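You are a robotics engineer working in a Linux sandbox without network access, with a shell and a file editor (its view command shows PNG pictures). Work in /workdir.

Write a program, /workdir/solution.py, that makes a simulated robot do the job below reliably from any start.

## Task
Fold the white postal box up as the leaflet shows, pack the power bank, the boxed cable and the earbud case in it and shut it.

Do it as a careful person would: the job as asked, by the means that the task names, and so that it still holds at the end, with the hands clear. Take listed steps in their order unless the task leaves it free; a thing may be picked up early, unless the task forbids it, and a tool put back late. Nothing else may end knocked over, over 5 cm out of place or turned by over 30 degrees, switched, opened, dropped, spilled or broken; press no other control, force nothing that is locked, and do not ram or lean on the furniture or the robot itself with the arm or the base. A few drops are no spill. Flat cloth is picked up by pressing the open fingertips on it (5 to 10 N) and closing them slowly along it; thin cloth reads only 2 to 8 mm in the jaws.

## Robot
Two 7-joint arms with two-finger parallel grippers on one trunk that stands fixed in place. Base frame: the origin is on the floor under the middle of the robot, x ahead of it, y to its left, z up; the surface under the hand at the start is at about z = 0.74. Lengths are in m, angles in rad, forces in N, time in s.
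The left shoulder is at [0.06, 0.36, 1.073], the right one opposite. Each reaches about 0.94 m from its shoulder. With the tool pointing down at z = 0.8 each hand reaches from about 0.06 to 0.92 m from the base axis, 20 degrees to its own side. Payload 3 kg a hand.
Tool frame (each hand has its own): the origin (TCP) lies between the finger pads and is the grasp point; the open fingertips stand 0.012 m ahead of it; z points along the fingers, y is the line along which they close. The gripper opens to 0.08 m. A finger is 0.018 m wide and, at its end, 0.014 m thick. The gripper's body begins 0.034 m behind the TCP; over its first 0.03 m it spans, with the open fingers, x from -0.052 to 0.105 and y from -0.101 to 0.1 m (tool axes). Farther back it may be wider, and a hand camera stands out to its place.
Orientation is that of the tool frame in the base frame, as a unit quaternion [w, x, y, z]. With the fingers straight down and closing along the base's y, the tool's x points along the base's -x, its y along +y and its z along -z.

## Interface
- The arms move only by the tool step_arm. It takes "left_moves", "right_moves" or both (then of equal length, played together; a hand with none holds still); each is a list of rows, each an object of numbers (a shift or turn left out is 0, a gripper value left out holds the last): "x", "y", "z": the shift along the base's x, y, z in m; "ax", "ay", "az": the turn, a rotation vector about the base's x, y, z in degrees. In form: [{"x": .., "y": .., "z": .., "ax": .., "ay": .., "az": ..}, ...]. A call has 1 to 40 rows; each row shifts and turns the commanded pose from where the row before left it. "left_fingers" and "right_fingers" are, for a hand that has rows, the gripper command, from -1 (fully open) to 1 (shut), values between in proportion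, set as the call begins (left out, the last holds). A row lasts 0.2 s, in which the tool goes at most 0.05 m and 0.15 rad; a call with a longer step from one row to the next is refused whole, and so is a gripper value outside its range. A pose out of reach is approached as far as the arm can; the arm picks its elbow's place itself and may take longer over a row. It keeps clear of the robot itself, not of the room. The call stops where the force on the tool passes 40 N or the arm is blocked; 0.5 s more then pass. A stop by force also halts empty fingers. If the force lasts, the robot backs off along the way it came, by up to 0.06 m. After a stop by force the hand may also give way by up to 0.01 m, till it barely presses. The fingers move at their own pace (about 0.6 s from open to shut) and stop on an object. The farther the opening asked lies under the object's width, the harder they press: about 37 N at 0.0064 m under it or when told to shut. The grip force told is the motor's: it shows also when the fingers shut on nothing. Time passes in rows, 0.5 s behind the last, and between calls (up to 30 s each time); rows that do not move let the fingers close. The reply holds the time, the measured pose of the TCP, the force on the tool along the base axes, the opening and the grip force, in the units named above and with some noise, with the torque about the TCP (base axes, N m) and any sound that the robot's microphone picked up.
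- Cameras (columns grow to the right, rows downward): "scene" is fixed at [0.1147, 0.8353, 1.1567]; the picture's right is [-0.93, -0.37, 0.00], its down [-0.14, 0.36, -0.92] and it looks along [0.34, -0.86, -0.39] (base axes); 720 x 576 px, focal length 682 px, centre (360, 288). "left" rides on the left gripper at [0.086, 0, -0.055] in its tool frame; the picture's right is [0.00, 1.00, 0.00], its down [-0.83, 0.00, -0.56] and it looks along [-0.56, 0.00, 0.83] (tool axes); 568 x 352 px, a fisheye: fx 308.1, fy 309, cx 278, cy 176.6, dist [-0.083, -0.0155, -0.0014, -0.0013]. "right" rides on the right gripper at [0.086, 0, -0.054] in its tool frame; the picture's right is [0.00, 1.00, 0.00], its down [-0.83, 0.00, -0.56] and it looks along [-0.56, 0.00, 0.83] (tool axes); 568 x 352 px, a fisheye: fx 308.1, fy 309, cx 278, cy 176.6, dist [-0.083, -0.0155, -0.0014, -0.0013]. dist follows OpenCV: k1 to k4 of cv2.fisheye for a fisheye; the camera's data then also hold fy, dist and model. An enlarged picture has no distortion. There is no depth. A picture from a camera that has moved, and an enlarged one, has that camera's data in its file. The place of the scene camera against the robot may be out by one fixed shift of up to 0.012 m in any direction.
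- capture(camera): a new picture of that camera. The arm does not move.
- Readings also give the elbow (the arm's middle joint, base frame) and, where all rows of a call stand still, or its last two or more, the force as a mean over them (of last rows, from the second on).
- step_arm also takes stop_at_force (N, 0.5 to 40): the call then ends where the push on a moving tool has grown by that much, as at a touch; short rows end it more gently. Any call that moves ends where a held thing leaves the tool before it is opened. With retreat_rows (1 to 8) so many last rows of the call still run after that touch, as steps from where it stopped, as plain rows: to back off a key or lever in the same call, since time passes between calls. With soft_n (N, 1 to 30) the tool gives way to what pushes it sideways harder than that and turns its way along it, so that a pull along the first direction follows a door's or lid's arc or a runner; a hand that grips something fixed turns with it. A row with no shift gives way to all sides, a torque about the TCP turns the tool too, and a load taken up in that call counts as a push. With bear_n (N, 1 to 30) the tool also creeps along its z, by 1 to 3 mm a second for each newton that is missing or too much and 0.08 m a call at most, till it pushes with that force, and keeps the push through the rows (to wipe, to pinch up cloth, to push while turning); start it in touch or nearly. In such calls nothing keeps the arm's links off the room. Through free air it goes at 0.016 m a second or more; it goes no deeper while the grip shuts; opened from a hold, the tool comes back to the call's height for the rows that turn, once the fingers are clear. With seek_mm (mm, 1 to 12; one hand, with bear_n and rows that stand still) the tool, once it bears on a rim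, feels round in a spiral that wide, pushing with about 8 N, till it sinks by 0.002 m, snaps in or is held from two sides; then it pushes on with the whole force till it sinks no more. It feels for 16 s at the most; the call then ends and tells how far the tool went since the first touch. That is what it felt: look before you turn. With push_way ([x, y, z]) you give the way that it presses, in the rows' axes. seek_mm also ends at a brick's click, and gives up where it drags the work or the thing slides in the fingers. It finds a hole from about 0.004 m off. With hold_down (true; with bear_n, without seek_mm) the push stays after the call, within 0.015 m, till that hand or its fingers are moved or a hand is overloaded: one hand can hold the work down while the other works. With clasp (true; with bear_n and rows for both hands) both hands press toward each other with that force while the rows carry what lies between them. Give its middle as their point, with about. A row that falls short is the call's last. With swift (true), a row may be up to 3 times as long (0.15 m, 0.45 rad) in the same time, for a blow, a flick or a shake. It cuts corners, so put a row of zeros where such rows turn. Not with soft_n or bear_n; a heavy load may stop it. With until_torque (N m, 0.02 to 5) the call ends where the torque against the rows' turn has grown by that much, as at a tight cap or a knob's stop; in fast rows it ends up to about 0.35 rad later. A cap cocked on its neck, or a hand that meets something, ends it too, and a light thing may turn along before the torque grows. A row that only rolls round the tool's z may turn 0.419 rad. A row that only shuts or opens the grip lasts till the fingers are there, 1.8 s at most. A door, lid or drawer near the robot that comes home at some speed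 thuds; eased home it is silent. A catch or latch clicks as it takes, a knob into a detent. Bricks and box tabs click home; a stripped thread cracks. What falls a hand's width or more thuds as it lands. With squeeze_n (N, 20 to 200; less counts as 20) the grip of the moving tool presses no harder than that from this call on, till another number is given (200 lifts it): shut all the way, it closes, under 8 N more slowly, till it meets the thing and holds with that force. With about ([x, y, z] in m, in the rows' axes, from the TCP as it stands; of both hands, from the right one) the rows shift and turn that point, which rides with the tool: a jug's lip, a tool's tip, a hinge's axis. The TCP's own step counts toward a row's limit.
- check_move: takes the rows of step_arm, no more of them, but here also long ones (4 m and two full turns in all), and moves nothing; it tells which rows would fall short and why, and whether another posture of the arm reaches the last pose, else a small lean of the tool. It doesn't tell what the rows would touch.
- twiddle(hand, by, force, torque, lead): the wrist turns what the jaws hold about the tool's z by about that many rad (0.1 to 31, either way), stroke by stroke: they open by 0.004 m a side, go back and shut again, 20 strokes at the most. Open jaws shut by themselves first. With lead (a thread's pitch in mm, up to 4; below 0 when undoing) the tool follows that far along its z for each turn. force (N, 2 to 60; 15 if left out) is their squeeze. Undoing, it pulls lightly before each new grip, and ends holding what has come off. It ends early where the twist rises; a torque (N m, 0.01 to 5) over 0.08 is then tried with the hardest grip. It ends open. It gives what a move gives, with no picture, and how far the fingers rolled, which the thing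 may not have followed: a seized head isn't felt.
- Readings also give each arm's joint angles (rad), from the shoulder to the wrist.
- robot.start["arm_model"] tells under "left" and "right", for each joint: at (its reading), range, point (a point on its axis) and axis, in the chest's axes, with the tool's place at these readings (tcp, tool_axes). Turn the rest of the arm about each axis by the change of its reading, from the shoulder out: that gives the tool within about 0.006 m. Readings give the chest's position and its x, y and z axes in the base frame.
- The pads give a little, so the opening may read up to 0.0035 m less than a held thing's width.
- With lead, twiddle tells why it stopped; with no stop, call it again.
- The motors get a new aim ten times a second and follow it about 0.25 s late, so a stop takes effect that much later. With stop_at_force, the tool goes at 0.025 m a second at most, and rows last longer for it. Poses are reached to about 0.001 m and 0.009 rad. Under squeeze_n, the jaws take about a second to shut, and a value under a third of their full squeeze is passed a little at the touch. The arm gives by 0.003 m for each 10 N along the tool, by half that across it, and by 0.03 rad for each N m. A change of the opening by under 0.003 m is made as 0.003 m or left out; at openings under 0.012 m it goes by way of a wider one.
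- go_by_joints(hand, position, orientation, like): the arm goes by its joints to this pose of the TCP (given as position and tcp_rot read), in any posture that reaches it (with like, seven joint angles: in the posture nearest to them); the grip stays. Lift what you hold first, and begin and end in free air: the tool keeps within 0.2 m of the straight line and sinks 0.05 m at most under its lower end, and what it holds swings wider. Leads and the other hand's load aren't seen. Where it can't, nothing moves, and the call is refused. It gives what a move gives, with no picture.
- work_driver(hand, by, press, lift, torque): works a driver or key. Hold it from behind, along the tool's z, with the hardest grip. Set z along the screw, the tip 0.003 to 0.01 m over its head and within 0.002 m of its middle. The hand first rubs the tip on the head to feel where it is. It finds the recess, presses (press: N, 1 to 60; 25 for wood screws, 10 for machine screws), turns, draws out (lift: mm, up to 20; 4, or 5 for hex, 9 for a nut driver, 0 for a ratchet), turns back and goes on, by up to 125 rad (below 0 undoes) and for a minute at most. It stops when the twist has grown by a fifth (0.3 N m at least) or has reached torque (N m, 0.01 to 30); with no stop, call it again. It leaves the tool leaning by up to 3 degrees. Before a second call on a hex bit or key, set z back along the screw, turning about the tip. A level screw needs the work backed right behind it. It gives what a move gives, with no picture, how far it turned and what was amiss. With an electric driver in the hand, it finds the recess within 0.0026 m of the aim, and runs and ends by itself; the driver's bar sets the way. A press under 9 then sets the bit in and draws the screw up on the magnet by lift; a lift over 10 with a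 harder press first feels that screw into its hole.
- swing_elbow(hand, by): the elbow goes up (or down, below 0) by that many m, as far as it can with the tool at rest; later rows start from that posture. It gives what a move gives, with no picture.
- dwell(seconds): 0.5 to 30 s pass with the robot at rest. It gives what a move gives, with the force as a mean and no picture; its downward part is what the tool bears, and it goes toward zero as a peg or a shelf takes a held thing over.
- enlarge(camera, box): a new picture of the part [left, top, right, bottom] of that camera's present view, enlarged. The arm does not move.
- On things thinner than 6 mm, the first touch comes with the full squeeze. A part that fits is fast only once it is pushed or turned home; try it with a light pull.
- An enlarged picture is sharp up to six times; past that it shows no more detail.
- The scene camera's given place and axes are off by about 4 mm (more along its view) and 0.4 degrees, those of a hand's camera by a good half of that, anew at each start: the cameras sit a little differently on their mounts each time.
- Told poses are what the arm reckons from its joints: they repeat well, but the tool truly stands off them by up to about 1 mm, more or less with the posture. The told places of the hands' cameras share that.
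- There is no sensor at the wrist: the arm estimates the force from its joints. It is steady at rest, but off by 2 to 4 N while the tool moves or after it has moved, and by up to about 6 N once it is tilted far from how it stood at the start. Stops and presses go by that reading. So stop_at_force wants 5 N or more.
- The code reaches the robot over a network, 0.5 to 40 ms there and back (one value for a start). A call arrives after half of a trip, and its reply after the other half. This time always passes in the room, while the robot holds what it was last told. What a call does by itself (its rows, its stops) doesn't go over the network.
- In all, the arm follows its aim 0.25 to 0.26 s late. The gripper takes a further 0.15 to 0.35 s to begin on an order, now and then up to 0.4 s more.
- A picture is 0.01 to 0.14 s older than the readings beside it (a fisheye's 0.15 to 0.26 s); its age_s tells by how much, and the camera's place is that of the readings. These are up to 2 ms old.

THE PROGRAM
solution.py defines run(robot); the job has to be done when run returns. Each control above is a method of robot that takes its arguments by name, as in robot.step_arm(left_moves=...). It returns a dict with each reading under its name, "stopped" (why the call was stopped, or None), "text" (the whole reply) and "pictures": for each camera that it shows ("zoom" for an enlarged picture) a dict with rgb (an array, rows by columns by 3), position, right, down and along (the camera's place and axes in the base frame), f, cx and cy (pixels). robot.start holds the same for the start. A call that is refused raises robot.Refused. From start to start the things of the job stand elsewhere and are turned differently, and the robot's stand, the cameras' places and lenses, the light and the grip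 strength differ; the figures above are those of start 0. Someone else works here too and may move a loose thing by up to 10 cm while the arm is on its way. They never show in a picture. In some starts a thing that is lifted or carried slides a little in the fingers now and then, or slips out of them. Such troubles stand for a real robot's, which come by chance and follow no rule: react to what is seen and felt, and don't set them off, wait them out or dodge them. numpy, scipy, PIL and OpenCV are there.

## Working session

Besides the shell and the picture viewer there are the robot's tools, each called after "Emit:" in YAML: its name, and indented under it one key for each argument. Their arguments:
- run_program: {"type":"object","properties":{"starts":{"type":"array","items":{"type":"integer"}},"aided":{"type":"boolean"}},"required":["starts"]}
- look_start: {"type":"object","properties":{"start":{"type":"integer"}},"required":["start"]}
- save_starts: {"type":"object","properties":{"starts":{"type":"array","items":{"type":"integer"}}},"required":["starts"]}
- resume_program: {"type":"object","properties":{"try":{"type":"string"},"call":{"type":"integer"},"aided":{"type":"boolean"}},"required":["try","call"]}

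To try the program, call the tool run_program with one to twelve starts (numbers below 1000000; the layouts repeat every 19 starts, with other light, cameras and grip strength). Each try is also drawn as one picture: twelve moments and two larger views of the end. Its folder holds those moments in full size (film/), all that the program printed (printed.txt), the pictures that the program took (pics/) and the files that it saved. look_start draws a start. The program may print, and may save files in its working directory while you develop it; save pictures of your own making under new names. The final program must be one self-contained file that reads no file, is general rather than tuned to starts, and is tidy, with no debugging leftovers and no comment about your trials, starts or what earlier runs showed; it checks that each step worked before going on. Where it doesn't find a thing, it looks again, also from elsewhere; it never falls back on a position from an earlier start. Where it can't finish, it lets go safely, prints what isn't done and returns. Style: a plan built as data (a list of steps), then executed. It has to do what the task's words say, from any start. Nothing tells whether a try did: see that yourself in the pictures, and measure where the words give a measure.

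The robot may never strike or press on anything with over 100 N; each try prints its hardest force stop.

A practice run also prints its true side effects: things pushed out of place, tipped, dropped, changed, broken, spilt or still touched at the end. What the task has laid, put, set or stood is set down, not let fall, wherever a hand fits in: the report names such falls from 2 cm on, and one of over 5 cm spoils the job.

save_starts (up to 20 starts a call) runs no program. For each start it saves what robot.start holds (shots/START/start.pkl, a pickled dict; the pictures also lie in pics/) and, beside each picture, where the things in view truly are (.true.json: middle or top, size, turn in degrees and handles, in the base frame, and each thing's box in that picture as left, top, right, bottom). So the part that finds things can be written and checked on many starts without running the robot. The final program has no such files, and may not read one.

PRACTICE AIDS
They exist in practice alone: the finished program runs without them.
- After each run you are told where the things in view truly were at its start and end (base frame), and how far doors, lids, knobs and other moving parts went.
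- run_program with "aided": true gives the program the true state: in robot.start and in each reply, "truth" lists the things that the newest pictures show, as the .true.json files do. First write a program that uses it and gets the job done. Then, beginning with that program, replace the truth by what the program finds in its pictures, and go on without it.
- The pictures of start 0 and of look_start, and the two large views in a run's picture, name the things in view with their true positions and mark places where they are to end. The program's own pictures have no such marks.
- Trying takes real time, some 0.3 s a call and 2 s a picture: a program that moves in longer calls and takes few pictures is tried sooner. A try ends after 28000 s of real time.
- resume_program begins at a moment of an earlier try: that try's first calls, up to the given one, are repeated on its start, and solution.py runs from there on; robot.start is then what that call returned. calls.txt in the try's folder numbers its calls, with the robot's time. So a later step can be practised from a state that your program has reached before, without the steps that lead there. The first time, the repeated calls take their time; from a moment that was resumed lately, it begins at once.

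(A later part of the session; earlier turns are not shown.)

Emit:
run_program:
  starts: [31,58,59,60,61,62,63,64,65,67]
  aided: true

```text
start 31: the program ran to its end; ended at 1137 s after 607 calls; force stops 0; side effects: none; picture: runs/145_start31/film.png
truly, at the start (base frame, m): white postal box middle [0.404, -0.066, 0.741], turned 4.0 degrees; power bank middle [0.445, 0.389, 0.75], turned 9.0 degrees; white postal box inside top [0.403, -0.065, 0.743], turned 4.0 degrees; boxed cable middle [0.44, -0.433, 0.75], turned -31.0 degrees; earbud case middle [0.521, -0.348, 0.75], turned -4.0 degrees; white postal box inner wall middle [0.415, -0.217, 0.741], turned to 0.0 degrees (shut 90.0, open 0.0); white postal box wall top middle [0.413, -0.191, 0.741], turned to -0.0 degrees (shut 90.0, open 0.0); white postal box front wall middle [0.411, -0.165, 0.741], turned to -0.0 degrees (shut 90.0, open 0.0); white postal box right lid wing middle [0.503, 0.138, 0.741], turned to 0.0 degrees (shut 90.0, open 0.0); white postal box left front ear middle [0.287, -0.177, 0.741], turned to -0.0 degrees (shut 90.0, open 0.0); box leaflet middle [0.698, -0.054, 0.873], turned -79.0 degrees; white postal box right front ear middle [0.535, -0.159, 0.741], turned to -0.0 degrees (shut 90.0, open 0.0); white postal box right back ear middle [0.52, 0.041, 0.741], turned to 0.0 degrees (shut 90.0, open 0.0); white postal box lid middle [0.389, 0.126, 0.741], turned to 0.0 degrees (shut 90.0, open 0.0); white postal box lid flap middle [0.383, 0.216, 0.741], turned to 0.0 degrees (shut 90.0, open 0.0); white postal box right side middle [0.527, -0.057, 0.741], turned to 0.0 degrees (shut 90.0, open 0.0)
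truly, at the end (base frame, m): white postal box middle [0.367, -0.198, 0.741], turned 0.0 degrees; power bank middle [0.317, -0.194, 0.753], turned -91.0 degrees; white postal box inside top [0.367, -0.196, 0.743], turned 0.0 degrees; boxed cable middle [0.415, -0.194, 0.753], turned -90.0 degrees; earbud case middle [0.367, -0.226, 0.753], turned 90.0 degrees; white postal box wall top middle [0.367, -0.271, 0.787], turned to 80.0 degrees (shut 90.0, open 0.0); white postal box front wall middle [0.367, -0.275, 0.764], turned to 89.5 degrees (shut 90.0, open 0.0); white postal box lid flap middle [0.367, -0.263, 0.768], turned to 86.6 degrees (shut 90.0, open 0.0); white postal box inner wall middle [0.367, -0.268, 0.766], turned to 99.0 degrees (shut 90.0, open 0.0); white postal box right lid wing middle [0.463, -0.194, 0.769], turned to 93.5 degrees (shut 90.0, open 0.0); white postal box right side middle [0.468, -0.198, 0.764], turned to 91.5 degrees (shut 90.0, open 0.0); white postal box lid middle [0.367, -0.191, 0.786], turned to 92.9 degrees (shut 90.0, open 0.0); white postal box right back ear middle [0.443, -0.125, 0.763], turned to 89.5 degrees (shut 90.0, open 0.0); white postal box back wall middle [0.367, -0.12, 0.764], turned to 87.2 degrees (shut 90.0, open 0.0); white postal box left lid wing middle [0.271, -0.193, 0.769], turned to 92.7 degrees (shut 90.0, open 0.0); white postal box left side middle [0.266, -0.198, 0.764], turned to 91.0 degrees (shut 90.0, open 0.0)
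truly, parts that move: white postal box inner wall turns from 90 (shut) to 0 (open) degrees: 0 at the start, 0 to 109 on the way, 99 at the end; white postal box wall top turns from 90 (shut) to 0 (open) degrees: -0 at the start, -0 to 96.4 on the way, 80 at the end; white postal box front wall turns from 90 (shut) to 0 (open) degrees: -0 at the start, -0.1 to 91.6 on the way, 89.5 at the end; white postal box right lid wing turns from 90 (shut) to 0 (open) degrees: 0 at the start, 0 to 157.1 on the way, 93.5 at the end; white postal box left front ear turns from 90 (shut) to 0 (open) degrees: -0 at the start, -59.5 to 153.8 on the way, 89.6 at the end; white postal box right front ear turns from 90 (shut) to 0 (open) degrees: -0 at the start, -56.9 to 154.4 on the way, 89.6 at the end; white postal box right back ear turns from 90 (shut) to 0 (open) degrees: 0 at the start, -56.8 to 150 on the way, 89.5 at the end; white postal box lid turns from 90 (shut) to 0 (open) degrees: 0 at the start, -0.3 to 92.9 on the way, 92.9 at the end
[13] the arm stopped: row 4 (row 4: joint 5, 6 at its end (1 is at the shoulder); short by 0.002 m and 0.052 rad)
[13] the hand doesn't come clear of the box
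[13] look x2 288 [0.6 4.1 0.2] wtop=0/48 iwall=182/33
[13] heard click, click
[32] look 602 [-0.1  5.1 -0.1] bwall=93/87 lid=87/93
fside=34/26 nside=9/9 fside=28/26 nside=34/32 fside=92/92 nside=91/92 ffear=89/? nfear=88/? iwall=14/8 fwall=41/38 iwall=6/10 fside=92/? nside=91/? fwall=47/? iwall=182/33 fbear=92/? nbear=90/? fwing=21/25 fwing=93/94 nwing=15/17 nwing=93/93 lflap=20/22 lflap=66/66
[32] END call 607 t=1137

start 58: the program ran to its end; ended at 999 s after 564 calls; force stops 0; side effects: none; picture: runs/145_start58/film.png
truly, at the start (base frame, m): white postal box middle [0.493, 0.019, 0.741], turned -6.0 degrees; power bank middle [0.369, 0.373, 0.75], turned -45.0 degrees; white postal box inside top [0.493, 0.021, 0.743], turned -6.0 degrees; boxed cable middle [0.436, -0.24, 0.75], turned -109.0 degrees; earbud case middle [0.62, -0.185, 0.75], turned 48.0 degrees; white postal box lid middle [0.514, 0.211, 0.741], turned to 0.0 degrees (shut 90.0, open 0.0); white postal box lid flap middle [0.524, 0.3, 0.741], turned to 0.0 degrees (shut 90.0, open 0.0); white postal box inner wall middle [0.476, -0.13, 0.741], turned to 0.0 degrees (shut 90.0, open 0.0); white postal box left lid wing middle [0.401, 0.227, 0.741], turned to 0.0 degrees (shut 90.0, open 0.0); white postal box wall top middle [0.479, -0.105, 0.741], turned to -0.0 degrees (shut 90.0, open 0.0); white postal box right front ear middle [0.605, -0.096, 0.741], turned to -0.0 degrees (shut 90.0, open 0.0); white postal box back wall middle [0.504, 0.118, 0.741], turned to -0.0 degrees (shut 90.0, open 0.0); white postal box front wall middle [0.482, -0.079, 0.741], turned to -0.0 degrees (shut 90.0, open 0.0); white postal box right lid wing middle [0.628, 0.202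, 0.741], turned to 0.0 degrees (shut 90.0, open 0.0); white postal box left back ear middle [0.381, 0.131, 0.741], turned to 0.0 degrees (shut 90.0, open 0.0); white postal box right back ear middle [0.627, 0.104, 0.741], turned to 0.0 degrees (shut 90.0, open 0.0)
truly, at the end (base frame, m): white postal box middle [0.492, -0.058, 0.741], turned -2.0 degrees; power bank middle [0.443, -0.054, 0.753], turned -92.0 degrees; white postal box inside top [0.492, -0.057, 0.743], turned -2.0 degrees; boxed cable middle [0.539, -0.057, 0.753], turned -91.0 degrees; earbud case middle [0.493, -0.084, 0.753], turned 89.0 degrees; white postal box wall top middle [0.49, -0.132, 0.787], turned to 80.2 degrees (shut 90.0, open 0.0); white postal box front wall middle [0.49, -0.135, 0.764], turned to 89.4 degrees (shut 90.0, open 0.0); white postal box lid flap middle [0.49, -0.124, 0.768], turned to 86.5 degrees (shut 90.0, open 0.0); white postal box inner wall middle [0.49, -0.128, 0.766], turned to 98.7 degrees (shut 90.0, open 0.0); white postal box lid middle [0.492, -0.051, 0.786], turned to 93.0 degrees (shut 90.0, open 0.0); white postal box right lid wing middle [0.588, -0.057, 0.769], turned to 92.8 degrees (shut 90.0, open 0.0); white postal box right side middle [0.593, -0.061, 0.764], turned to 90.8 degrees (shut 90.0, open 0.0); white postal box left lid wing middle [0.396, -0.052, 0.769], turned to 92.6 degrees (shut 90.0, open 0.0); white postal box left side middle [0.391, -0.056, 0.764], turned to 90.7 degrees (shut 90.0, open 0.0); white postal box back wall middle [0.494, 0.019, 0.764], turned to 87.2 degrees (shut 90.0, open 0.0); white postal box right back ear middle [0.569, 0.013, 0.764], turned to 89.4 degrees (shut 90.0, open 0.0)
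truly, parts that move: white postal box lid turns from 90 (shut) to 0 (open) degrees: 0 at the start, -0.3 to 93 on the way, 93 at the end; white postal box lid flap turns from 90 (shut) to 0 (open) degrees: 0 at the start, 0 to 132 on the way, 86.5 at the end; white postal box inner wall turns from 90 (shut) to 0 (open) degrees: 0 at the start, 0 to 108.9 on the way, 98.7 at the end; white postal box left lid wing turns from 90 (shut) to 0 (open) degrees: 0 at the start, 0 to 155.7 on the way, 92.6 at the end; white postal box wall top turns from 90 (shut) to 0 (open) degrees: -0 at the start, -0 to 97.3 on the way, 80.2 at the end; white postal box right front ear turns from 90 (shut) to 0 (open) degrees: -0 at the start, -63 to 152.2 on the way, 89.6 at the end; white postal box back wall turns from 90 (shut) to 0 (open) degrees: -0 at the start, -0.1 to 90.6 on the way, 87.2 at the end; white postal box front wall turns from 90 (shut) to 0 (open) degrees: -0 at the start, -0.1 to 91.6 on the way, 89.4 at the end
[13] heard click, click
fside=32/26 nside=6/9 fside=29/26 nside=40/33 fside=92/93 nside=93/94 ffear=89/? nfear=90/? iwall=16/9 fwall=40/39 iwall=8/10 fbear=88/90 nbear=96/92 fwing=25/26 fwing=92/93 nwing=24/24 nwing=92/93 lflap=24/23 lflap=65/66 bwall=90/87 lid=89/93
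[32] END call 564 t=999

start 59: the program ran to its end; ended at 1057 s after 614 calls; force stops 0; side effects: none; picture: runs/145_start59/film.png
truly, at the start (base frame, m): white postal box middle [0.521, -0.053, 0.741], turned 4.0 degrees; power bank middle [0.603, 0.345, 0.75], turned 82.0 degrees; white postal box inside top [0.521, -0.051, 0.743], turned 4.0 degrees; boxed cable middle [0.55, -0.329, 0.75], turned 144.0 degrees; earbud case middle [0.416, -0.316, 0.75], turned 2.0 degrees; white postal box lid middle [0.507, 0.14, 0.741], turned to 0.0 degrees (shut 90.0, open 0.0); white postal box right lid wing middle [0.62, 0.152, 0.741], turned to 0.0 degrees (shut 90.0, open 0.0); white postal box lid flap middle [0.5, 0.229, 0.741], turned to 0.0 degrees (shut 90.0, open 0.0); white postal box back wall middle [0.514, 0.046, 0.741], turned to -0.0 degrees (shut 90.0, open 0.0); white postal box right back ear middle [0.637, 0.055, 0.741], turned to 0.0 degrees (shut 90.0, open 0.0); white postal box left lid wing middle [0.393, 0.134, 0.741], turned to 0.0 degrees (shut 90.0, open 0.0); box leaflet middle [0.806, 0.161, 0.873], turned -96.0 degrees; white postal box left back ear middle [0.39, 0.036, 0.741], turned to 0.0 degrees (shut 90.0, open 0.0); white postal box inner wall middle [0.533, -0.203, 0.741], turned to 0.0 degrees (shut 90.0, open 0.0); white postal box right side middle [0.645, -0.043, 0.741], turned to 0.0 degrees (shut 90.0, open 0.0); white postal box wall top middle [0.531, -0.177, 0.741], turned to -0.0 degrees (shut 90.0, open 0.0)
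truly, at the end (base frame, m): white postal box middle [0.486, -0.067, 0.741], turned -1.0 degrees; power bank middle [0.438, -0.062, 0.753], turned 89.0 degrees; white postal box inside top [0.486, -0.065, 0.743], turned -1.0 degrees; boxed cable middle [0.534, -0.064, 0.753], turned 89.0 degrees; earbud case middle [0.486, -0.092, 0.753], turned 89.0 degrees; white postal box wall top middle [0.485, -0.14, 0.787], turned to 80.2 degrees (shut 90.0, open 0.0); white postal box front wall middle [0.485, -0.143, 0.764], turned to 89.4 degrees (shut 90.0, open 0.0); white postal box inner wall middle [0.485, -0.136, 0.766], turned to 98.7 degrees (shut 90.0, open 0.0); white postal box lid flap middle [0.485, -0.132, 0.767], turned to 86.2 degrees (shut 90.0, open 0.0); white postal box lid middle [0.486, -0.059, 0.786], turned to 93.4 degrees (shut 90.0, open 0.0); white postal box right lid wing middle [0.582, -0.064, 0.768], turned to 93.0 degrees (shut 90.0, open 0.0); white postal box right side middle [0.587, -0.068, 0.764], turned to 91.6 degrees (shut 90.0, open 0.0); white postal box left lid wing middle [0.39, -0.061, 0.768], turned to 92.2 degrees (shut 90.0, open 0.0); white postal box left side middle [0.385, -0.065, 0.764], turned to 91.4 degrees (shut 90.0, open 0.0); white postal box back wall middle [0.487, 0.011, 0.764], turned to 87.2 degrees (shut 90.0, open 0.0); white postal box right back ear middle [0.563, 0.006, 0.763], turned to 89.5 degrees (shut 90.0, open 0.0)
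truly, parts that move: white postal box lid turns from 90 (shut) to 0 (open) degrees: 0 at the start, 0 to 93.4 on the way, 93.4 at the end; white postal box right lid wing turns from 90 (shut) to 0 (open) degrees: 0 at the start, 0 to 156.6 on the way, 93 at the end; white postal box lid flap turns from 90 (shut) to 0 (open) degrees: 0 at the start, 0 to 128.9 on the way, 86.2 at the end; white postal box back wall turns from 90 (shut) to 0 (open) degrees: -0 at the start, -0.3 to 90.6 on the way, 87.2 at the end; white postal box right back ear turns from 90 (shut) to 0 (open) degrees: 0 at the start, -57.7 to 153.6 on the way, 89.5 at the end; white postal box left lid wing turns from 90 (shut) to 0 (open) degrees: 0 at the start, 0 to 155.1 on the way, 92.2 at the end; white postal box left back ear turns from 90 (shut) to 0 (open) degrees: 0 at the start, -60.1 to 156.1 on the way, 89.4 at the end; white postal box inner wall turns from 90 (shut) to 0 (open) degrees: 0 at the start, 0 to 110.1 on the way, 98.7 at the end
[11] look 297 [-3.3 -3.8  0.3] iwall=25/17 fbear=-38/-31
[13] heard click, click
[30] REFUSED go_by_joints it found no way there; nothing moved
fside=32/26 nside=10/10 fside=27/26 fside=92/92 nside=92/92 ffear=90/? nfear=92/? iwall=12/8 fwall=23/33 iwall=42/18 fbear=90/90 nbear=94/? fwing=24/27 fwing=92/93 nwing=15/16 nwing=92/92 lflap=22/23 lflap=64/65 bwall=89/87 lid=91/93
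[32] END call 613 t=1057

start 60: the program ran to its end; ended at 1582 s after 1071 calls; force stops 0; side effects: none; picture: runs/145_start60/film.png
truly, at the start (base frame, m): white postal box middle [0.712, 0.056, 0.741], turned 6.0 degrees; power bank middle [0.613, 0.446, 0.75], turned -58.0 degrees; white postal box inside top [0.712, 0.058, 0.743], turned 6.0 degrees; boxed cable middle [0.597, -0.212, 0.75], turned -9.0 degrees; earbud case middle [0.697, -0.446, 0.75], turned 52.0 degrees; white postal box left front ear middle [0.6, -0.059, 0.741], turned to -0.0 degrees (shut 90.0, open 0.0); white postal box left lid wing middle [0.578, 0.239, 0.741], turned to 0.0 degrees (shut 90.0, open 0.0); white postal box left back ear middle [0.578, 0.141, 0.741], turned to 0.0 degrees (shut 90.0, open 0.0); white postal box inner wall middle [0.728, -0.094, 0.741], turned to 0.0 degrees (shut 90.0, open 0.0); white postal box wall top middle [0.725, -0.069, 0.741], turned to -0.0 degrees (shut 90.0, open 0.0); white postal box front wall middle [0.723, -0.043, 0.741], turned to -0.0 degrees (shut 90.0, open 0.0); white postal box left side middle [0.589, 0.043, 0.741], turned to 0.0 degrees (shut 90.0, open 0.0); white postal box lid middle [0.691, 0.248, 0.741], turned to 0.0 degrees (shut 90.0, open 0.0); white postal box lid flap middle [0.682, 0.337, 0.741], turned to 0.0 degrees (shut 90.0, open 0.0); white postal box back wall middle [0.701, 0.155, 0.741], turned to -0.0 degrees (shut 90.0, open 0.0); white postal box right lid wing middle [0.805, 0.263, 0.741], turned to 0.0 degrees (shut 90.0, open 0.0)
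truly, at the end (base frame, m): white postal box middle [0.64, -0.137, 0.742], turned -6.0 degrees; power bank middle [0.613, 0.446, 0.75], turned -58.0 degrees; white postal box inside top [0.64, -0.136, 0.743], turned -6.0 degrees; boxed cable middle [0.563, -0.47, 0.75], turned 0.0 degrees; earbud case middle [0.697, -0.446, 0.75], turned 52.0 degrees; white postal box back wall middle [0.651, -0.039, 0.742], turned to -0.0 degrees (shut 90.0, open 0.0); white postal box left back ear middle [0.572, -0.056, 0.764], turned to 89.7 degrees (shut 90.0, open 0.0); white postal box lid middle [0.661, 0.055, 0.741], turned to 0.0 degrees (shut 90.0, open 0.0); white postal box right back ear middle [0.724, -0.073, 0.765], turned to 89.7 degrees (shut 90.0, open 0.0); white postal box left lid wing middle [0.566, 0.068, 0.759], turned to 93.0 degrees (shut 90.0, open 0.0); white postal box right lid wing middle [0.757, 0.047, 0.759], turned to 91.6 degrees (shut 90.0, open 0.0); white postal box left side middle [0.539, -0.126, 0.764], turned to 90.0 degrees (shut 90.0, open 0.0); white postal box lid flap middle [0.671, 0.144, 0.742], turned to 0.5 degrees (shut 90.0, open 0.0); white postal box right side middle [0.741, -0.148, 0.764], turned to 88.7 degrees (shut 90.0, open 0.0); white postal box wall top middle [0.632, -0.21, 0.787], turned to 80.2 degrees (shut 90.0, open 0.0); white postal box inner wall middle [0.632, -0.207, 0.766], turned to 98.7 degrees (shut 90.0, open 0.0)
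truly, parts that move: white postal box left front ear turns from 90 (shut) to 0 (open) degrees: -0 at the start, -60 to 151.7 on the way, 89.6 at the end; white postal box left lid wing turns from 90 (shut) to 0 (open) degrees: 0 at the start, 0 to 156.2 on the way, 93 at the end; white postal box left back ear turns from 90 (shut) to 0 (open) degrees: 0 at the start, -60 to 153.1 on the way, 89.7 at the end; white postal box inner wall turns from 90 (shut) to 0 (open) degrees: 0 at the start, -0.1 to 109.3 on the way, 98.7 at the end; white postal box wall top turns from 90 (shut) to 0 (open) degrees: -0 at the start, -0 to 97.6 on the way, 80.2 at the end; white postal box front wall turns from 90 (shut) to 0 (open) degrees: -0 at the start, -0 to 91.7 on the way, 89.4 at the end; white postal box left side turns from 90 (shut) to 0 (open) degrees: 0 at the start, 0 to 154.8 on the way, 90 at the end; white postal box lid turns from 90 (shut) to 0 (open) degrees: 0 at the start, -0.3 to 0.2 on the way, 0 at the end
[13] heard click, click
[27] the lid flap is lifted by only -0 mm
[27] the lid flap is lifted by only -0 mm
[27] the lid flap is lifted by only -0 mm
[27] the lid flap is lifted by only -0 mm
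[27] the lid flap is lifted by only -0 mm
[27] the lid flap is lifted by only -0 mm
fside=42/26 nside=6/9 fside=23/26 nside=39/31 fside=89/88 nside=93/92 ffear=92/? nfear=92/? iwall=12/7 iwall=25/17 fwall=27/34 iwall=36/17 fbear=92/90 nbear=86/90 fwing=26/27 fwing=91/92 nwing=1/2 nwing=24/26 nwing=93/93 lflap=-3/0 lflap=-3/0 lflap=-2/0 lflap=-2/0 lflap=-1/0 lflap=-1/0 lflap=-1/0 lflap=-2/0 lflap=-2/0 lflap=-2/0 lflap=-3/0 lflap=-1/0 lflap=-1/0 lflap=-2/0 lflap=-2/0 lflap=-1/0 lflap=-2/0 lflap=-2/0
[27] NOT DONE

start 61: the program ran to its end; ended at 1049 s after 598 calls; force stops 0; side effects: none; picture: runs/145_start61/film.png
truly, at the start (base frame, m): white postal box middle [0.508, -0.058, 0.741], turned -4.0 degrees; power bank middle [0.319, 0.298, 0.75], turned -126.0 degrees; white postal box inside top [0.508, -0.056, 0.743], turned -4.0 degrees; boxed cable middle [0.41, -0.375, 0.75], turned 168.0 degrees; earbud case middle [0.602, -0.356, 0.75], turned 168.0 degrees; white postal box back wall middle [0.514, 0.041, 0.741], turned to -0.0 degrees (shut 90.0, open 0.0); white postal box lid middle [0.52, 0.135, 0.741], turned to 0.0 degrees (shut 90.0, open 0.0); white postal box left back ear middle [0.391, 0.048, 0.741], turned to 0.0 degrees (shut 90.0, open 0.0); white postal box left lid wing middle [0.407, 0.145, 0.741], turned to 0.0 degrees (shut 90.0, open 0.0); white postal box left side middle [0.384, -0.05, 0.741], turned to 0.0 degrees (shut 90.0, open 0.0); white postal box right back ear middle [0.638, 0.032, 0.741], turned to 0.0 degrees (shut 90.0, open 0.0); white postal box right lid wing middle [0.634, 0.13, 0.741], turned to 0.0 degrees (shut 90.0, open 0.0); white postal box lid flap middle [0.526, 0.224,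 0.741], turned to 0.0 degrees (shut 90.0, open 0.0); white postal box right side middle [0.632, -0.066, 0.741], turned to 0.0 degrees (shut 90.0, open 0.0); white postal box front wall middle [0.502, -0.157, 0.741], turned to -0.0 degrees (shut 90.0, open 0.0); white postal box left front ear middle [0.378, -0.152, 0.741], turned to -0.0 degrees (shut 90.0, open 0.0)
truly, at the end (base frame, m): white postal box middle [0.479, -0.061, 0.741], turned -2.0 degrees; power bank middle [0.431, -0.057, 0.753], turned -93.0 degrees; white postal box inside top [0.479, -0.06, 0.743], turned -2.0 degrees; boxed cable middle [0.528, -0.06, 0.753], turned -91.0 degrees; earbud case middle [0.478, -0.086, 0.753], turned -92.0 degrees; white postal box wall top middle [0.476, -0.135, 0.787], turned to 81.0 degrees (shut 90.0, open 0.0); white postal box front wall middle [0.476, -0.138, 0.764], turned to 89.4 degrees (shut 90.0, open 0.0); white postal box inner wall middle [0.477, -0.131, 0.765], turned to 98.0 degrees (shut 90.0, open 0.0); white postal box lid flap middle [0.477, -0.127, 0.767], turned to 86.2 degrees (shut 90.0, open 0.0); white postal box lid middle [0.479, -0.054, 0.786], turned to 93.4 degrees (shut 90.0, open 0.0); white postal box right lid wing middle [0.575, -0.06, 0.769], turned to 93.4 degrees (shut 90.0, open 0.0); white postal box left lid wing middle [0.383, -0.054, 0.769], turned to 93.4 degrees (shut 90.0, open 0.0); white postal box right side middle [0.58, -0.065, 0.764], turned to 91.0 degrees (shut 90.0, open 0.0); white postal box left side middle [0.378, -0.058, 0.764], turned to 91.4 degrees (shut 90.0, open 0.0); white postal box back wall middle [0.481, 0.016, 0.764], turned to 87.2 degrees (shut 90.0, open 0.0); white postal box right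 back ear middle [0.557, 0.009, 0.763], turned to 89.4 degrees (shut 90.0, open 0.0)
truly, parts that move: white postal box back wall turns from 90 (shut) to 0 (open) degrees: -0 at the start, -0.5 to 90.6 on the way, 87.2 at the end; white postal box lid turns from 90 (shut) to 0 (open) degrees: 0 at the start, -0.3 to 93.4 on the way, 93.4 at the end; white postal box left back ear turns from 90 (shut) to 0 (open) degrees: 0 at the start, -65.6 to 149.7 on the way, 89.8 at the end; white postal box left lid wing turns from 90 (shut) to 0 (open) degrees: 0 at the start, 0 to 157.1 on the way, 93.4 at the end; white postal box left side turns from 90 (shut) to 0 (open) degrees: 0 at the start, 0 to 156.6 on the way, 91.4 at the end; white postal box right back ear turns from 90 (shut) to 0 (open) degrees: 0 at the start, -57.6 to 155.5 on the way, 89.4 at the end; white postal box right lid wing turns from 90 (shut) to 0 (open) degrees: 0 at the start, 0 to 157.2 on the way, 93.4 at the end; white postal box lid flap turns from 90 (shut) to 0 (open) degrees: 0 at the start, 0 to 134.6 on the way, 86.2 at the end
[1] the arm stopped: stopped in row 23 (left hand): the held thing left the tool; the commanded pose is now the me
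[13] heard click, click
[32] look 593 [0.2 5.1 0.4] bwall=93/87 lid=92/93
fside=35/25 nside=7/8 fside=31/25 nside=42/32 fside=91/92 nside=94/94 ffear=90/? nfear=90/? iwall=14/8 fwall=39/38 iwall=10/9 fbear=94/91 nbear=94/88 fwing=26/27 fwing=93/94 nwing=19/18 nwing=93/94 lflap=22/23 lflap=67/67
[32] END call 598 t=1049

start 62: the program ran to its end; ended at 1116 s after 631 calls; force stops 2, the hardest at 44 N; side effects: none; picture: runs/145_start62/film.png
truly, at the start (base frame, m): white postal box middle [0.451, 0.046, 0.741], turned 2.0 degrees; power bank middle [0.5, 0.49, 0.75], turned 94.0 degrees; white postal box inside top [0.451, 0.047, 0.743], turned 2.0 degrees; boxed cable middle [0.575, -0.237, 0.75], turned 54.0 degrees; earbud case middle [0.457, -0.36, 0.75], turned -166.0 degrees; white postal box right lid wing middle [0.558, 0.246, 0.741], turned to 0.0 degrees (shut 90.0, open 0.0); white postal box lid middle [0.444, 0.239, 0.741], turned to 0.0 degrees (shut 90.0, open 0.0); white postal box lid flap middle [0.441, 0.328, 0.741], turned to 0.0 degrees (shut 90.0, open 0.0); white postal box right back ear middle [0.572, 0.149, 0.741], turned to 0.0 degrees (shut 90.0, open 0.0); white postal box back wall middle [0.448, 0.145, 0.741], turned to -0.0 degrees (shut 90.0, open 0.0); white postal box left lid wing middle [0.33, 0.238, 0.741], turned to 0.0 degrees (shut 90.0, open 0.0); white postal box right side middle [0.575, 0.05, 0.741], turned to 0.0 degrees (shut 90.0, open 0.0); white postal box left back ear middle [0.324, 0.14, 0.741], turned to 0.0 degrees (shut 90.0, open 0.0); white postal box inner wall middle [0.457, -0.105, 0.741], turned to 0.0 degrees (shut 90.0, open 0.0); white postal box right front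 ear middle [0.579, -0.052, 0.741], turned to -0.0 degrees (shut 90.0, open 0.0); white postal box wall top middle [0.456, -0.079, 0.741], turned to -0.0 degrees (shut 90.0, open 0.0)
truly, at the end (base frame, m): white postal box middle [0.496, -0.032, 0.741], turned -2.0 degrees; power bank middle [0.447, -0.028, 0.753], turned 88.0 degrees; white postal box inside top [0.496, -0.03, 0.743], turned -2.0 degrees; boxed cable middle [0.544, -0.03, 0.753], turned 88.0 degrees; earbud case middle [0.495, -0.056, 0.753], turned -92.0 degrees; white postal box wall top middle [0.494, -0.106, 0.787], turned to 80.4 degrees (shut 90.0, open 0.0); white postal box front wall middle [0.494, -0.109, 0.764], turned to 89.4 degrees (shut 90.0, open 0.0); white postal box inner wall middle [0.494, -0.102, 0.766], turned to 98.5 degrees (shut 90.0, open 0.0); white postal box lid flap middle [0.494, -0.097, 0.768], turned to 86.5 degrees (shut 90.0, open 0.0); white postal box lid middle [0.496, -0.025, 0.786], turned to 93.1 degrees (shut 90.0, open 0.0); white postal box right lid wing middle [0.592, -0.031, 0.769], turned to 94.2 degrees (shut 90.0, open 0.0); white postal box right side middle [0.597, -0.035, 0.764], turned to 91.3 degrees (shut 90.0, open 0.0); white postal box left lid wing middle [0.4, -0.025, 0.769], turned to 93.7 degrees (shut 90.0, open 0.0); white postal box left side middle [0.395, -0.029, 0.764], turned to 91.0 degrees (shut 90.0, open 0.0); white postal box back wall middle [0.498, 0.046, 0.764], turned to 87.2 degrees (shut 90.0, open 0.0); white postal box left back ear middle [0.423, 0.044, 0.763], turned to 89.4 degrees (shut 90.0, open 0.0)
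truly, parts that move: white postal box right lid wing turns from 90 (shut) to 0 (open) degrees: 0 at the start, 0 to 158.6 on the way, 94.2 at the end; white postal box lid turns from 90 (shut) to 0 (open) degrees: 0 at the start, -0.2 to 93.1 on the way, 93.1 at the end; white postal box lid flap turns from 90 (shut) to 0 (open) degrees: 0 at the start, 0 to 135.8 on the way, 86.5 at the end; white postal box right back ear turns from 90 (shut) to 0 (open) degrees: 0 at the start, -57.5 to 154.5 on the way, 90.5 at the end; white postal box back wall turns from 90 (shut) to 0 (open) degrees: -0 at the start, -0.9 to 90.6 on the way, 87.2 at the end; white postal box left lid wing turns from 90 (shut) to 0 (open) degrees: 0 at the start, 0 to 157.6 on the way, 93.7 at the end; white postal box right side turns from 90 (shut) to 0 (open) degrees: 0 at the start, 0 to 154.1 on the way, 91.3 at the end; white postal box left back ear turns from 90 (shut) to 0 (open) degrees: 0 at the start, -65.2 to 154.7 on the way, 89.4 at the end
[13] the arm stopped: stopped in row 6 (right hand): the force on the tool passed its limit at 44 N (the readings a
[13] heard click, click
[32] look 626 [-2.4  4.8  0.1] bwall=91/87 lid=104/93
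fside=17/25 nside=6/9 fside=18/25 nside=41/32 fside=93/92 nside=94/94 ffear=88/? nfear=92/? iwall=16/9 fwall=38/38 iwall=10/10 fside=92/? nside=92/92 fwall=52/51 iwall=68/13 fbear=88/90 nbear=88/91 fwing=25/26 fwing=93/95 nwing=16/16 nwing=93/94 lflap=21/22 lflap=67/68
[32] END call 631 t=1116

start 63: the program ran to its end; ended at 1166 s after 700 calls; force stops 1, the hardest at 40 N; side effects: none; picture: runs/145_start63/film.png
truly, at the start (base frame, m): white postal box middle [0.443, 0.075, 0.741], turned -156.0 degrees; power bank middle [0.431, 0.498, 0.75], turned 36.0 degrees; white postal box inside top [0.444, 0.073, 0.743], turned -156.0 degrees; boxed cable middle [0.379, -0.307, 0.75], turned -146.0 degrees; earbud case middle [0.526, -0.322, 0.75], turned -118.0 degrees; white postal box left front ear middle [0.516, 0.218, 0.741], turned to -0.0 degrees (shut 90.0, open 0.0); white postal box inner wall middle [0.383, 0.212, 0.741], turned to 0.0 degrees (shut 90.0, open 0.0); white postal box wall top middle [0.393, 0.189, 0.741], turned to -0.0 degrees (shut 90.0, open 0.0); white postal box front wall middle [0.404, 0.165, 0.741], turned to -0.0 degrees (shut 90.0, open 0.0); white postal box left side middle [0.557, 0.124, 0.741], turned to 0.0 degrees (shut 90.0, open 0.0); white postal box lid flap middle [0.557, -0.184, 0.741], turned to 0.0 degrees (shut 90.0, open 0.0); white postal box right front ear middle [0.289, 0.118, 0.741], turned to -0.0 degrees (shut 90.0, open 0.0); white postal box right lid wing middle [0.418, -0.151, 0.741], turned to 0.0 degrees (shut 90.0, open 0.0); white postal box lid middle [0.521, -0.102, 0.741], turned to 0.0 degrees (shut 90.0, open 0.0); white postal box left back ear middle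 [0.597, 0.034, 0.741], turned to 0.0 degrees (shut 90.0, open 0.0); white postal box back wall middle [0.483, -0.016, 0.741], turned to -0.0 degrees (shut 90.0, open 0.0)
truly, at the end (base frame, m): white postal box wall top middle [0.466, 0.14, 0.787], turned to 79.4 degrees (shut 90.0, open 0.0); white postal box front wall middle [0.466, 0.143, 0.764], turned to 89.5 degrees (shut 90.0, open 0.0); white postal box inner wall middle [0.466, 0.136, 0.766], turned to 99.6 degrees (shut 90.0, open 0.0); white postal box lid flap middle [0.467, 0.132, 0.767], turned to 86.3 degrees (shut 90.0, open 0.0); white postal box lid middle [0.472, 0.059, 0.786], turned to 93.3 degrees (shut 90.0, open 0.0); white postal box left side middle [0.572, 0.075, 0.764], turned to 91.2 degrees (shut 90.0, open 0.0); white postal box right side middle [0.371, 0.058, 0.764], turned to 91.0 degrees (shut 90.0, open 0.0); white postal box back wall middle [0.478, -0.011, 0.764], turned to 87.2 degrees (shut 90.0, open 0.0); box leaflet middle [0.774, 0.058, 0.873], turned -90.0 degrees
truly, parts that move: white postal box left front ear turns from 90 (shut) to 0 (open) degrees: -0 at the start, -62.4 to 153.7 on the way, 89.6 at the end; white postal box inner wall turns from 90 (shut) to 0 (open) degrees: 0 at the start, 0 to 109.3 on the way, 99.6 at the end; white postal box wall top turns from 90 (shut) to 0 (open) degrees: -0 at the start, -0 to 89.5 on the way, 79.4 at the end; white postal box front wall turns from 90 (shut) to 0 (open) degrees: -0 at the start, -0 to 91.6 on the way, 89.5 at the end; white postal box left side turns from 90 (shut) to 0 (open) degrees: 0 at the start, 0 to 155.6 on the way, 91.2 at the end; white postal box lid flap turns from 90 (shut) to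 0 (open) degrees: 0 at the start, 0 to 134.1 on the way, 86.3 at the end; white postal box right front ear turns from 90 (shut) to 0 (open) degrees: -0 at the start, -60.8 to 152.4 on the way, 89.6 at the end; white postal box right lid wing turns from 90 (shut) to 0 (open) degrees: 0 at the start, 0 to 151.1 on the way, 89.9 at the end
[2] the box doesn't follow the fingers
[13] heard click, click
[13] the arm stopped: stopped in row 1 (left hand): the force on the tool passed its limit at 40 N (the readings ar
[32] look 695 [-1.3  3.7 -0.5] bwall=90/87 lid=90/93
fside=29/25 nside=10/9 fside=26/26 fside=93/93 nside=92/93 ffear=89/? nfear=86/? iwall=15/8 fwall=40/38 iwall=6/9 fbear=88/91 nbear=88/91 fwing=26/26 fwing=93/95 nwing=16/15 nwing=90/90 lflap=22/24 lflap=67/67
[32] END call 700 t=1166

start 64: the program ran to its end; ended at 1031 s after 576 calls; force stops 0; side effects: none; picture: runs/145_start64/film.png
truly, at the start (base frame, m): white postal box middle [0.511, 0.1, 0.741], turned 178.0 degrees; power bank middle [0.564, 0.424, 0.75], turned -126.0 degrees; white postal box inside top [0.511, 0.098, 0.743], turned 178.0 degrees; boxed cable middle [0.449, -0.3, 0.75], turned -57.0 degrees; earbud case middle [0.679, -0.266, 0.75], turned -43.0 degrees; white postal box left front ear middle [0.639, 0.197, 0.741], turned to -0.0 degrees (shut 90.0, open 0.0); white postal box inner wall middle [0.516, 0.25, 0.741], turned to 0.0 degrees (shut 90.0, open 0.0); white postal box wall top middle [0.516, 0.225, 0.741], turned to -0.0 degrees (shut 90.0, open 0.0); white postal box front wall middle [0.515, 0.199, 0.741], turned to -0.0 degrees (shut 90.0, open 0.0); white postal box left side middle [0.635, 0.095, 0.741], turned to 0.0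 degrees (shut 90.0, open 0.0); white postal box left lid wing middle [0.618, -0.101, 0.741], turned to 0.0 degrees (shut 90.0, open 0.0); white postal box right front ear middle [0.391, 0.206, 0.741], turned to -0.0 degrees (shut 90.0, open 0.0); white postal box lid flap middle [0.501, -0.183, 0.741], turned to 0.0 degrees (shut 90.0, open 0.0); white postal box lid middle [0.504, -0.094, 0.741], turned to 0.0 degrees (shut 90.0, open 0.0); white postal box left back ear middle [0.631, -0.003, 0.741], turned to 0.0 degrees (shut 90.0, open 0.0); white postal box right side middle [0.387, 0.104, 0.741], turned to 0.0 degrees (shut 90.0, open 0.0)
truly, at the end (base frame, m): white postal box wall top middle [0.493, 0.135, 0.787], turned to 80.1 degrees (shut 90.0, open 0.0); white postal box front wall middle [0.492, 0.138, 0.764], turned to 89.4 degrees (shut 90.0, open 0.0); white postal box inner wall middle [0.493, 0.131, 0.766], turned to 98.8 degrees (shut 90.0, open 0.0); white postal box lid flap middle [0.493, 0.127, 0.767], turned to 86.5 degrees (shut 90.0, open 0.0); white postal box lid middle [0.494, 0.055, 0.786], turned to 93.1 degrees (shut 90.0, open 0.0); white postal box left side middle [0.595, 0.063, 0.764], turned to 90.2 degrees (shut 90.0, open 0.0); white postal box right lid wing middle [0.398, 0.056, 0.769], turned to 93.2 degrees (shut 90.0, open 0.0); white postal box right side middle [0.393, 0.06, 0.764], turned to 90.8 degrees (shut 90.0, open 0.0); white postal box back wall middle [0.495, -0.016, 0.764], turned to 87.2 degrees (shut 90.0, open 0.0); box leaflet middle [0.854, 0.015, 0.873], turned -93.0 degrees
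truly, parts that move: white postal box left front ear turns from 90 (shut) to 0 (open) degrees: -0 at the start, -54.7 to 154.4 on the way, 89.7 at the end; white postal box inner wall turns from 90 (shut) to 0 (open) degrees: 0 at the start, 0 to 110 on the way, 98.8 at the end; white postal box wall top turns from 90 (shut) to 0 (open) degrees: -0 at the start, -0 to 94.2 on the way, 80.1 at the end; white postal box front wall turns from 90 (shut) to 0 (open) degrees: -0 at the start, -0 to 91.6 on the way, 89.4 at the end; white postal box left side turns from 90 (shut) to 0 (open) degrees: 0 at the start, 0 to 153.3 on the way, 90.2 at the end; white postal box left lid wing turns from 90 (shut) to 0 (open) degrees: 0 at the start, 0 to 158.4 on the way, 94.1 at the end; white postal box right front ear turns from 90 (shut) to 0 (open) degrees: -0 at the start, -58.6 to 153.8 on the way, 89.6 at the end; white postal box lid flap turns from 90 (shut) to 0 (open) degrees: 0 at the start, 0 to 134.8 on the way, 86.5 at the end
[13] heard click, click
fside=31/26 nside=9/9 fside=27/26 nside=37/32 fside=91/91 nside=92/92 ffear=88/? nfear=88/? iwall=14/9 fwall=39/38 iwall=10/10 fbear=86/? nbear=90/90 fwing=24/25 fwing=94/94 nwing=15/18 nwing=94/94 lflap=21/24 lflap=67/68 bwall=88/87 lid=91/93
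[32] END call 576 t=1032

start 65: the program ran to its end; ended at 1298 s after 782 calls; force stops 8, the hardest at 40 N; side effects: none; picture: runs/145_start65/film.png
truly, at the start (base frame, m): white postal box middle [0.392, -0.18, 0.741], turned 4.0 degrees; power bank middle [0.452, 0.261, 0.75], turned 130.0 degrees; white postal box inside top [0.392, -0.178, 0.743], turned 4.0 degrees; boxed cable middle [0.56, -0.39, 0.75], turned -164.0 degrees; earbud case middle [0.295, -0.456, 0.75], turned 16.0 degrees; box leaflet middle [0.769, -0.101, 0.873], turned -84.0 degrees; white postal box right lid wing middle [0.492, 0.024, 0.741], turned to 0.0 degrees (shut 90.0, open 0.0); white postal box right back ear middle [0.508, -0.073, 0.741], turned to 0.0 degrees (shut 90.0, open 0.0); white postal box inner wall middle [0.402, -0.33, 0.741], turned to 0.0 degrees (shut 90.0, open 0.0); white postal box wall top middle [0.4, -0.304, 0.741], turned to -0.0 degrees (shut 90.0, open 0.0); white postal box lid middle [0.378, 0.013, 0.741], turned to 0.0 degrees (shut 90.0, open 0.0); white postal box right side middle [0.516, -0.171, 0.741], turned to 0.0 degrees (shut 90.0, open 0.0); white postal box front wall middle [0.399, -0.279, 0.741], turned to -0.0 degrees (shut 90.0, open 0.0); white postal box lid flap middle [0.372, 0.103, 0.741], turned to 0.0 degrees (shut 90.0, open 0.0); white postal box left front ear middle [0.275, -0.29, 0.741], turned to -0.0 degrees (shut 90.0, open 0.0); white postal box back wall middle [0.385, -0.081, 0.741], turned to -0.0 degrees (shut 90.0, open 0.0)
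truly, at the end (base frame, m): white postal box middle [0.456, -0.046, 0.741], turned -2.0 degrees; power bank middle [0.409, -0.038, 0.753], turned 88.0 degrees; white postal box inside top [0.456, -0.045, 0.743], turned -2.0 degrees; boxed cable middle [0.505, -0.045, 0.753], turned -93.0 degrees; earbud case middle [0.456, -0.073, 0.753], turned -92.0 degrees; white postal box wall top middle [0.453, -0.12, 0.787], turned to 80.0 degrees (shut 90.0, open 0.0); white postal box front wall middle [0.453, -0.123, 0.764], turned to 89.5 degrees (shut 90.0, open 0.0); white postal box inner wall middle [0.453, -0.116, 0.766], turned to 98.9 degrees (shut 90.0, open 0.0); white postal box lid flap middle [0.454, -0.112, 0.767], turned to 86.4 degrees (shut 90.0, open 0.0); white postal box lid middle [0.457, -0.039, 0.786], turned to 93.2 degrees (shut 90.0, open 0.0); white postal box right lid wing middle [0.552, -0.046, 0.769], turned to 93.7 degrees (shut 90.0, open 0.0); white postal box right side middle [0.557, -0.051, 0.764], turned to 90.8 degrees (shut 90.0, open 0.0); white postal box left lid wing middle [0.36, -0.038, 0.769], turned to 92.2 degrees (shut 90.0, open 0.0); white postal box left side middle [0.355, -0.042, 0.764], turned to 91.5 degrees (shut 90.0, open 0.0); white postal box back wall middle [0.459, 0.031, 0.764], turned to 87.2 degrees (shut 90.0, open 0.0); white postal box right back ear middle [0.535, 0.024, 0.764], turned to 89.4 degrees (shut 90.0, open 0.0)
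truly, parts that move: white postal box right lid wing turns from 90 (shut) to 0 (open) degrees: 0 at the start, 0 to 157.6 on the way, 93.7 at the end; white postal box right back ear turns from 90 (shut) to 0 (open) degrees: 0 at the start, -52 to 154.3 on the way, 89.4 at the end; white postal box inner wall turns from 90 (shut) to 0 (open) degrees: 0 at the start, 0 to 110.3 on the way, 98.9 at the end; white postal box wall top turns from 90 (shut) to 0 (open) degrees: -0 at the start, -0 to 97.1 on the way, 80 at the end; white postal box lid turns from 90 (shut) to 0 (open) degrees: 0 at the start, -0.3 to 93.2 on the way, 93.2 at the end; white postal box right side turns from 90 (shut) to 0 (open) degrees: 0 at the start, 0 to 152.5 on the way, 90.8 at the end; white postal box front wall turns from 90 (shut) to 0 (open) degrees: -0 at the start, -0.3 to 91.6 on the way, 89.5 at the end; white postal box lid flap turns from 90 (shut) to 0 (open) degrees: 0 at the start, 0 to 135.1 on the way, 86.4 at the end
[2] the box doesn't follow the fingers
[2] the arm stopped: stopped in row 5 (right hand): the force on the tool passed its limit at 40 N (the readings a
[4] the arm stopped: stopped in row 3 (right hand): the arm was blocked (arm near the robot's body); the commanded
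[13] heard click, click
[32] look 777 [-1.   4.9  0.6] bwall=96/87 lid=89/93
fside=32/25 nside=8/9 fside=24/25 nside=32/? fside=92/91 nside=92/94 ffear=89/? nfear=90/? iwall=15/9 fwall=40/38 iwall=8/10 fbear=90/91 nbear=88/? fwing=23/24 fwing=91/94 nwing=21/18 nwing=92/92 lflap=25/24 lflap=67/68
[32] END call 782 t=1298

start 67: the program ran to its end; ended at 1031 s after 591 calls; force stops 1, the hardest at 40 N; side effects: none; picture: runs/145_start67/film.png
truly, at the start (base frame, m): white postal box middle [0.578, -0.025, 0.741], turned -180.0 degrees; power bank middle [0.414, 0.298, 0.75], turned -154.0 degrees; white postal box inside top [0.578, -0.026, 0.743], turned -180.0 degrees; boxed cable middle [0.432, -0.375, 0.75], turned 64.0 degrees; earbud case middle [0.571, -0.393, 0.75], turned -80.0 degrees; white postal box lid flap middle [0.58, -0.307, 0.741], turned to 0.0 degrees (shut 90.0, open 0.0); white postal box lid middle [0.579, -0.218, 0.741], turned to 0.0 degrees (shut 90.0, open 0.0); white postal box right lid wing middle [0.465, -0.221, 0.741], turned to 0.0 degrees (shut 90.0, open 0.0); white postal box left lid wing middle [0.693, -0.22, 0.741], turned to 0.0 degrees (shut 90.0, open 0.0); white postal box back wall middle [0.578, -0.124, 0.741], turned to -0.0 degrees (shut 90.0, open 0.0); white postal box right back ear middle [0.455, -0.124, 0.741], turned to 0.0 degrees (shut 90.0, open 0.0); white postal box inner wall middle [0.577, 0.126, 0.741], turned to 0.0 degrees (shut 90.0, open 0.0); white postal box left front ear middle [0.701, 0.078, 0.741], turned to -0.0 degrees (shut 90.0, open 0.0); white postal box wall top middle [0.577, 0.101, 0.741], turned to -0.0 degrees (shut 90.0, open 0.0); white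 postal box front wall middle [0.577, 0.075, 0.741], turned to -0.0 degrees (shut 90.0, open 0.0); white postal box left back ear middle [0.702, -0.122, 0.741], turned to 0.0 degrees (shut 90.0, open 0.0)
truly, at the end (base frame, m): white postal box middle [0.509, 0.058, 0.741], turned -176.0 degrees; white postal box wall top middle [0.503, 0.132, 0.787], turned to 80.1 degrees (shut 90.0, open 0.0); white postal box front wall middle [0.503, 0.135, 0.764], turned to 89.4 degrees (shut 90.0, open 0.0); white postal box inner wall middle [0.504, 0.128, 0.766], turned to 98.8 degrees (shut 90.0, open 0.0); white postal box lid flap middle [0.504, 0.123, 0.767], turned to 86.4 degrees (shut 90.0, open 0.0); white postal box lid middle [0.509, 0.051, 0.786], turned to 93.2 degrees (shut 90.0, open 0.0); white postal box left side middle [0.61, 0.066, 0.764], turned to 90.5 degrees (shut 90.0, open 0.0); white postal box right lid wing middle [0.413, 0.047, 0.769], turned to 92.0 degrees (shut 90.0, open 0.0); white postal box right side middle [0.408, 0.051, 0.764], turned to 90.7 degrees (shut 90.0, open 0.0); white postal box back wall middle [0.514, -0.019, 0.764], turned to 87.2 degrees (shut 90.0, open 0.0); box leaflet middle [0.882, -0.064, 0.873], turned -88.0 degrees
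truly, parts that move: white postal box lid flap turns from 90 (shut) to 0 (open) degrees: 0 at the start, 0 to 131.7 on the way, 86.4 at the end; white postal box lid turns from 90 (shut) to 0 (open) degrees: 0 at the start, -0.3 to 93.2 on the way, 93.2 at the end; white postal box right lid wing turns from 90 (shut) to 0 (open) degrees: 0 at the start, 0 to 154.5 on the way, 92 at the end; white postal box left lid wing turns from 90 (shut) to 0 (open) degrees: 0 at the start, 0 to 158.6 on the way, 94.4 at the end; white postal box back wall turns from 90 (shut) to 0 (open) degrees: -0 at the start, -0.1 to 90.6 on the way, 87.2 at the end; white postal box right back ear turns from 90 (shut) to 0 (open) degrees: 0 at the start, -60.6 to 152.4 on the way, 89.4 at the end; white postal box inner wall turns from 90 (shut) to 0 (open) degrees: 0 at the start, 0 to 109.5 on the way, 98.8 at the end; white postal box left front ear turns from 90 (shut) to 0 (open) degrees: -0 at the start, -57.5 to 154.9 on the way, 89.7 at the end
[3] the arm stopped: stopped in row 1 (right hand): the force on the tool passed its limit at 40 N (the readings a
[13] heard click, click
fside=2/? fside=33/27 nside=8/8 fside=26/27 nside=40/33 fside=92/92 nside=93/93 ffear=86/? nfear=88/? iwall=15/9 fwall=40/38 iwall=9/10 fbear=88/? nbear=88/90 fwing=27/26 fwing=94/95 nwing=16/17 nwing=93/92 lflap=19/22 lflap=64/66 bwall=88/87 lid=108/93
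[32] END call 591 t=1030
```

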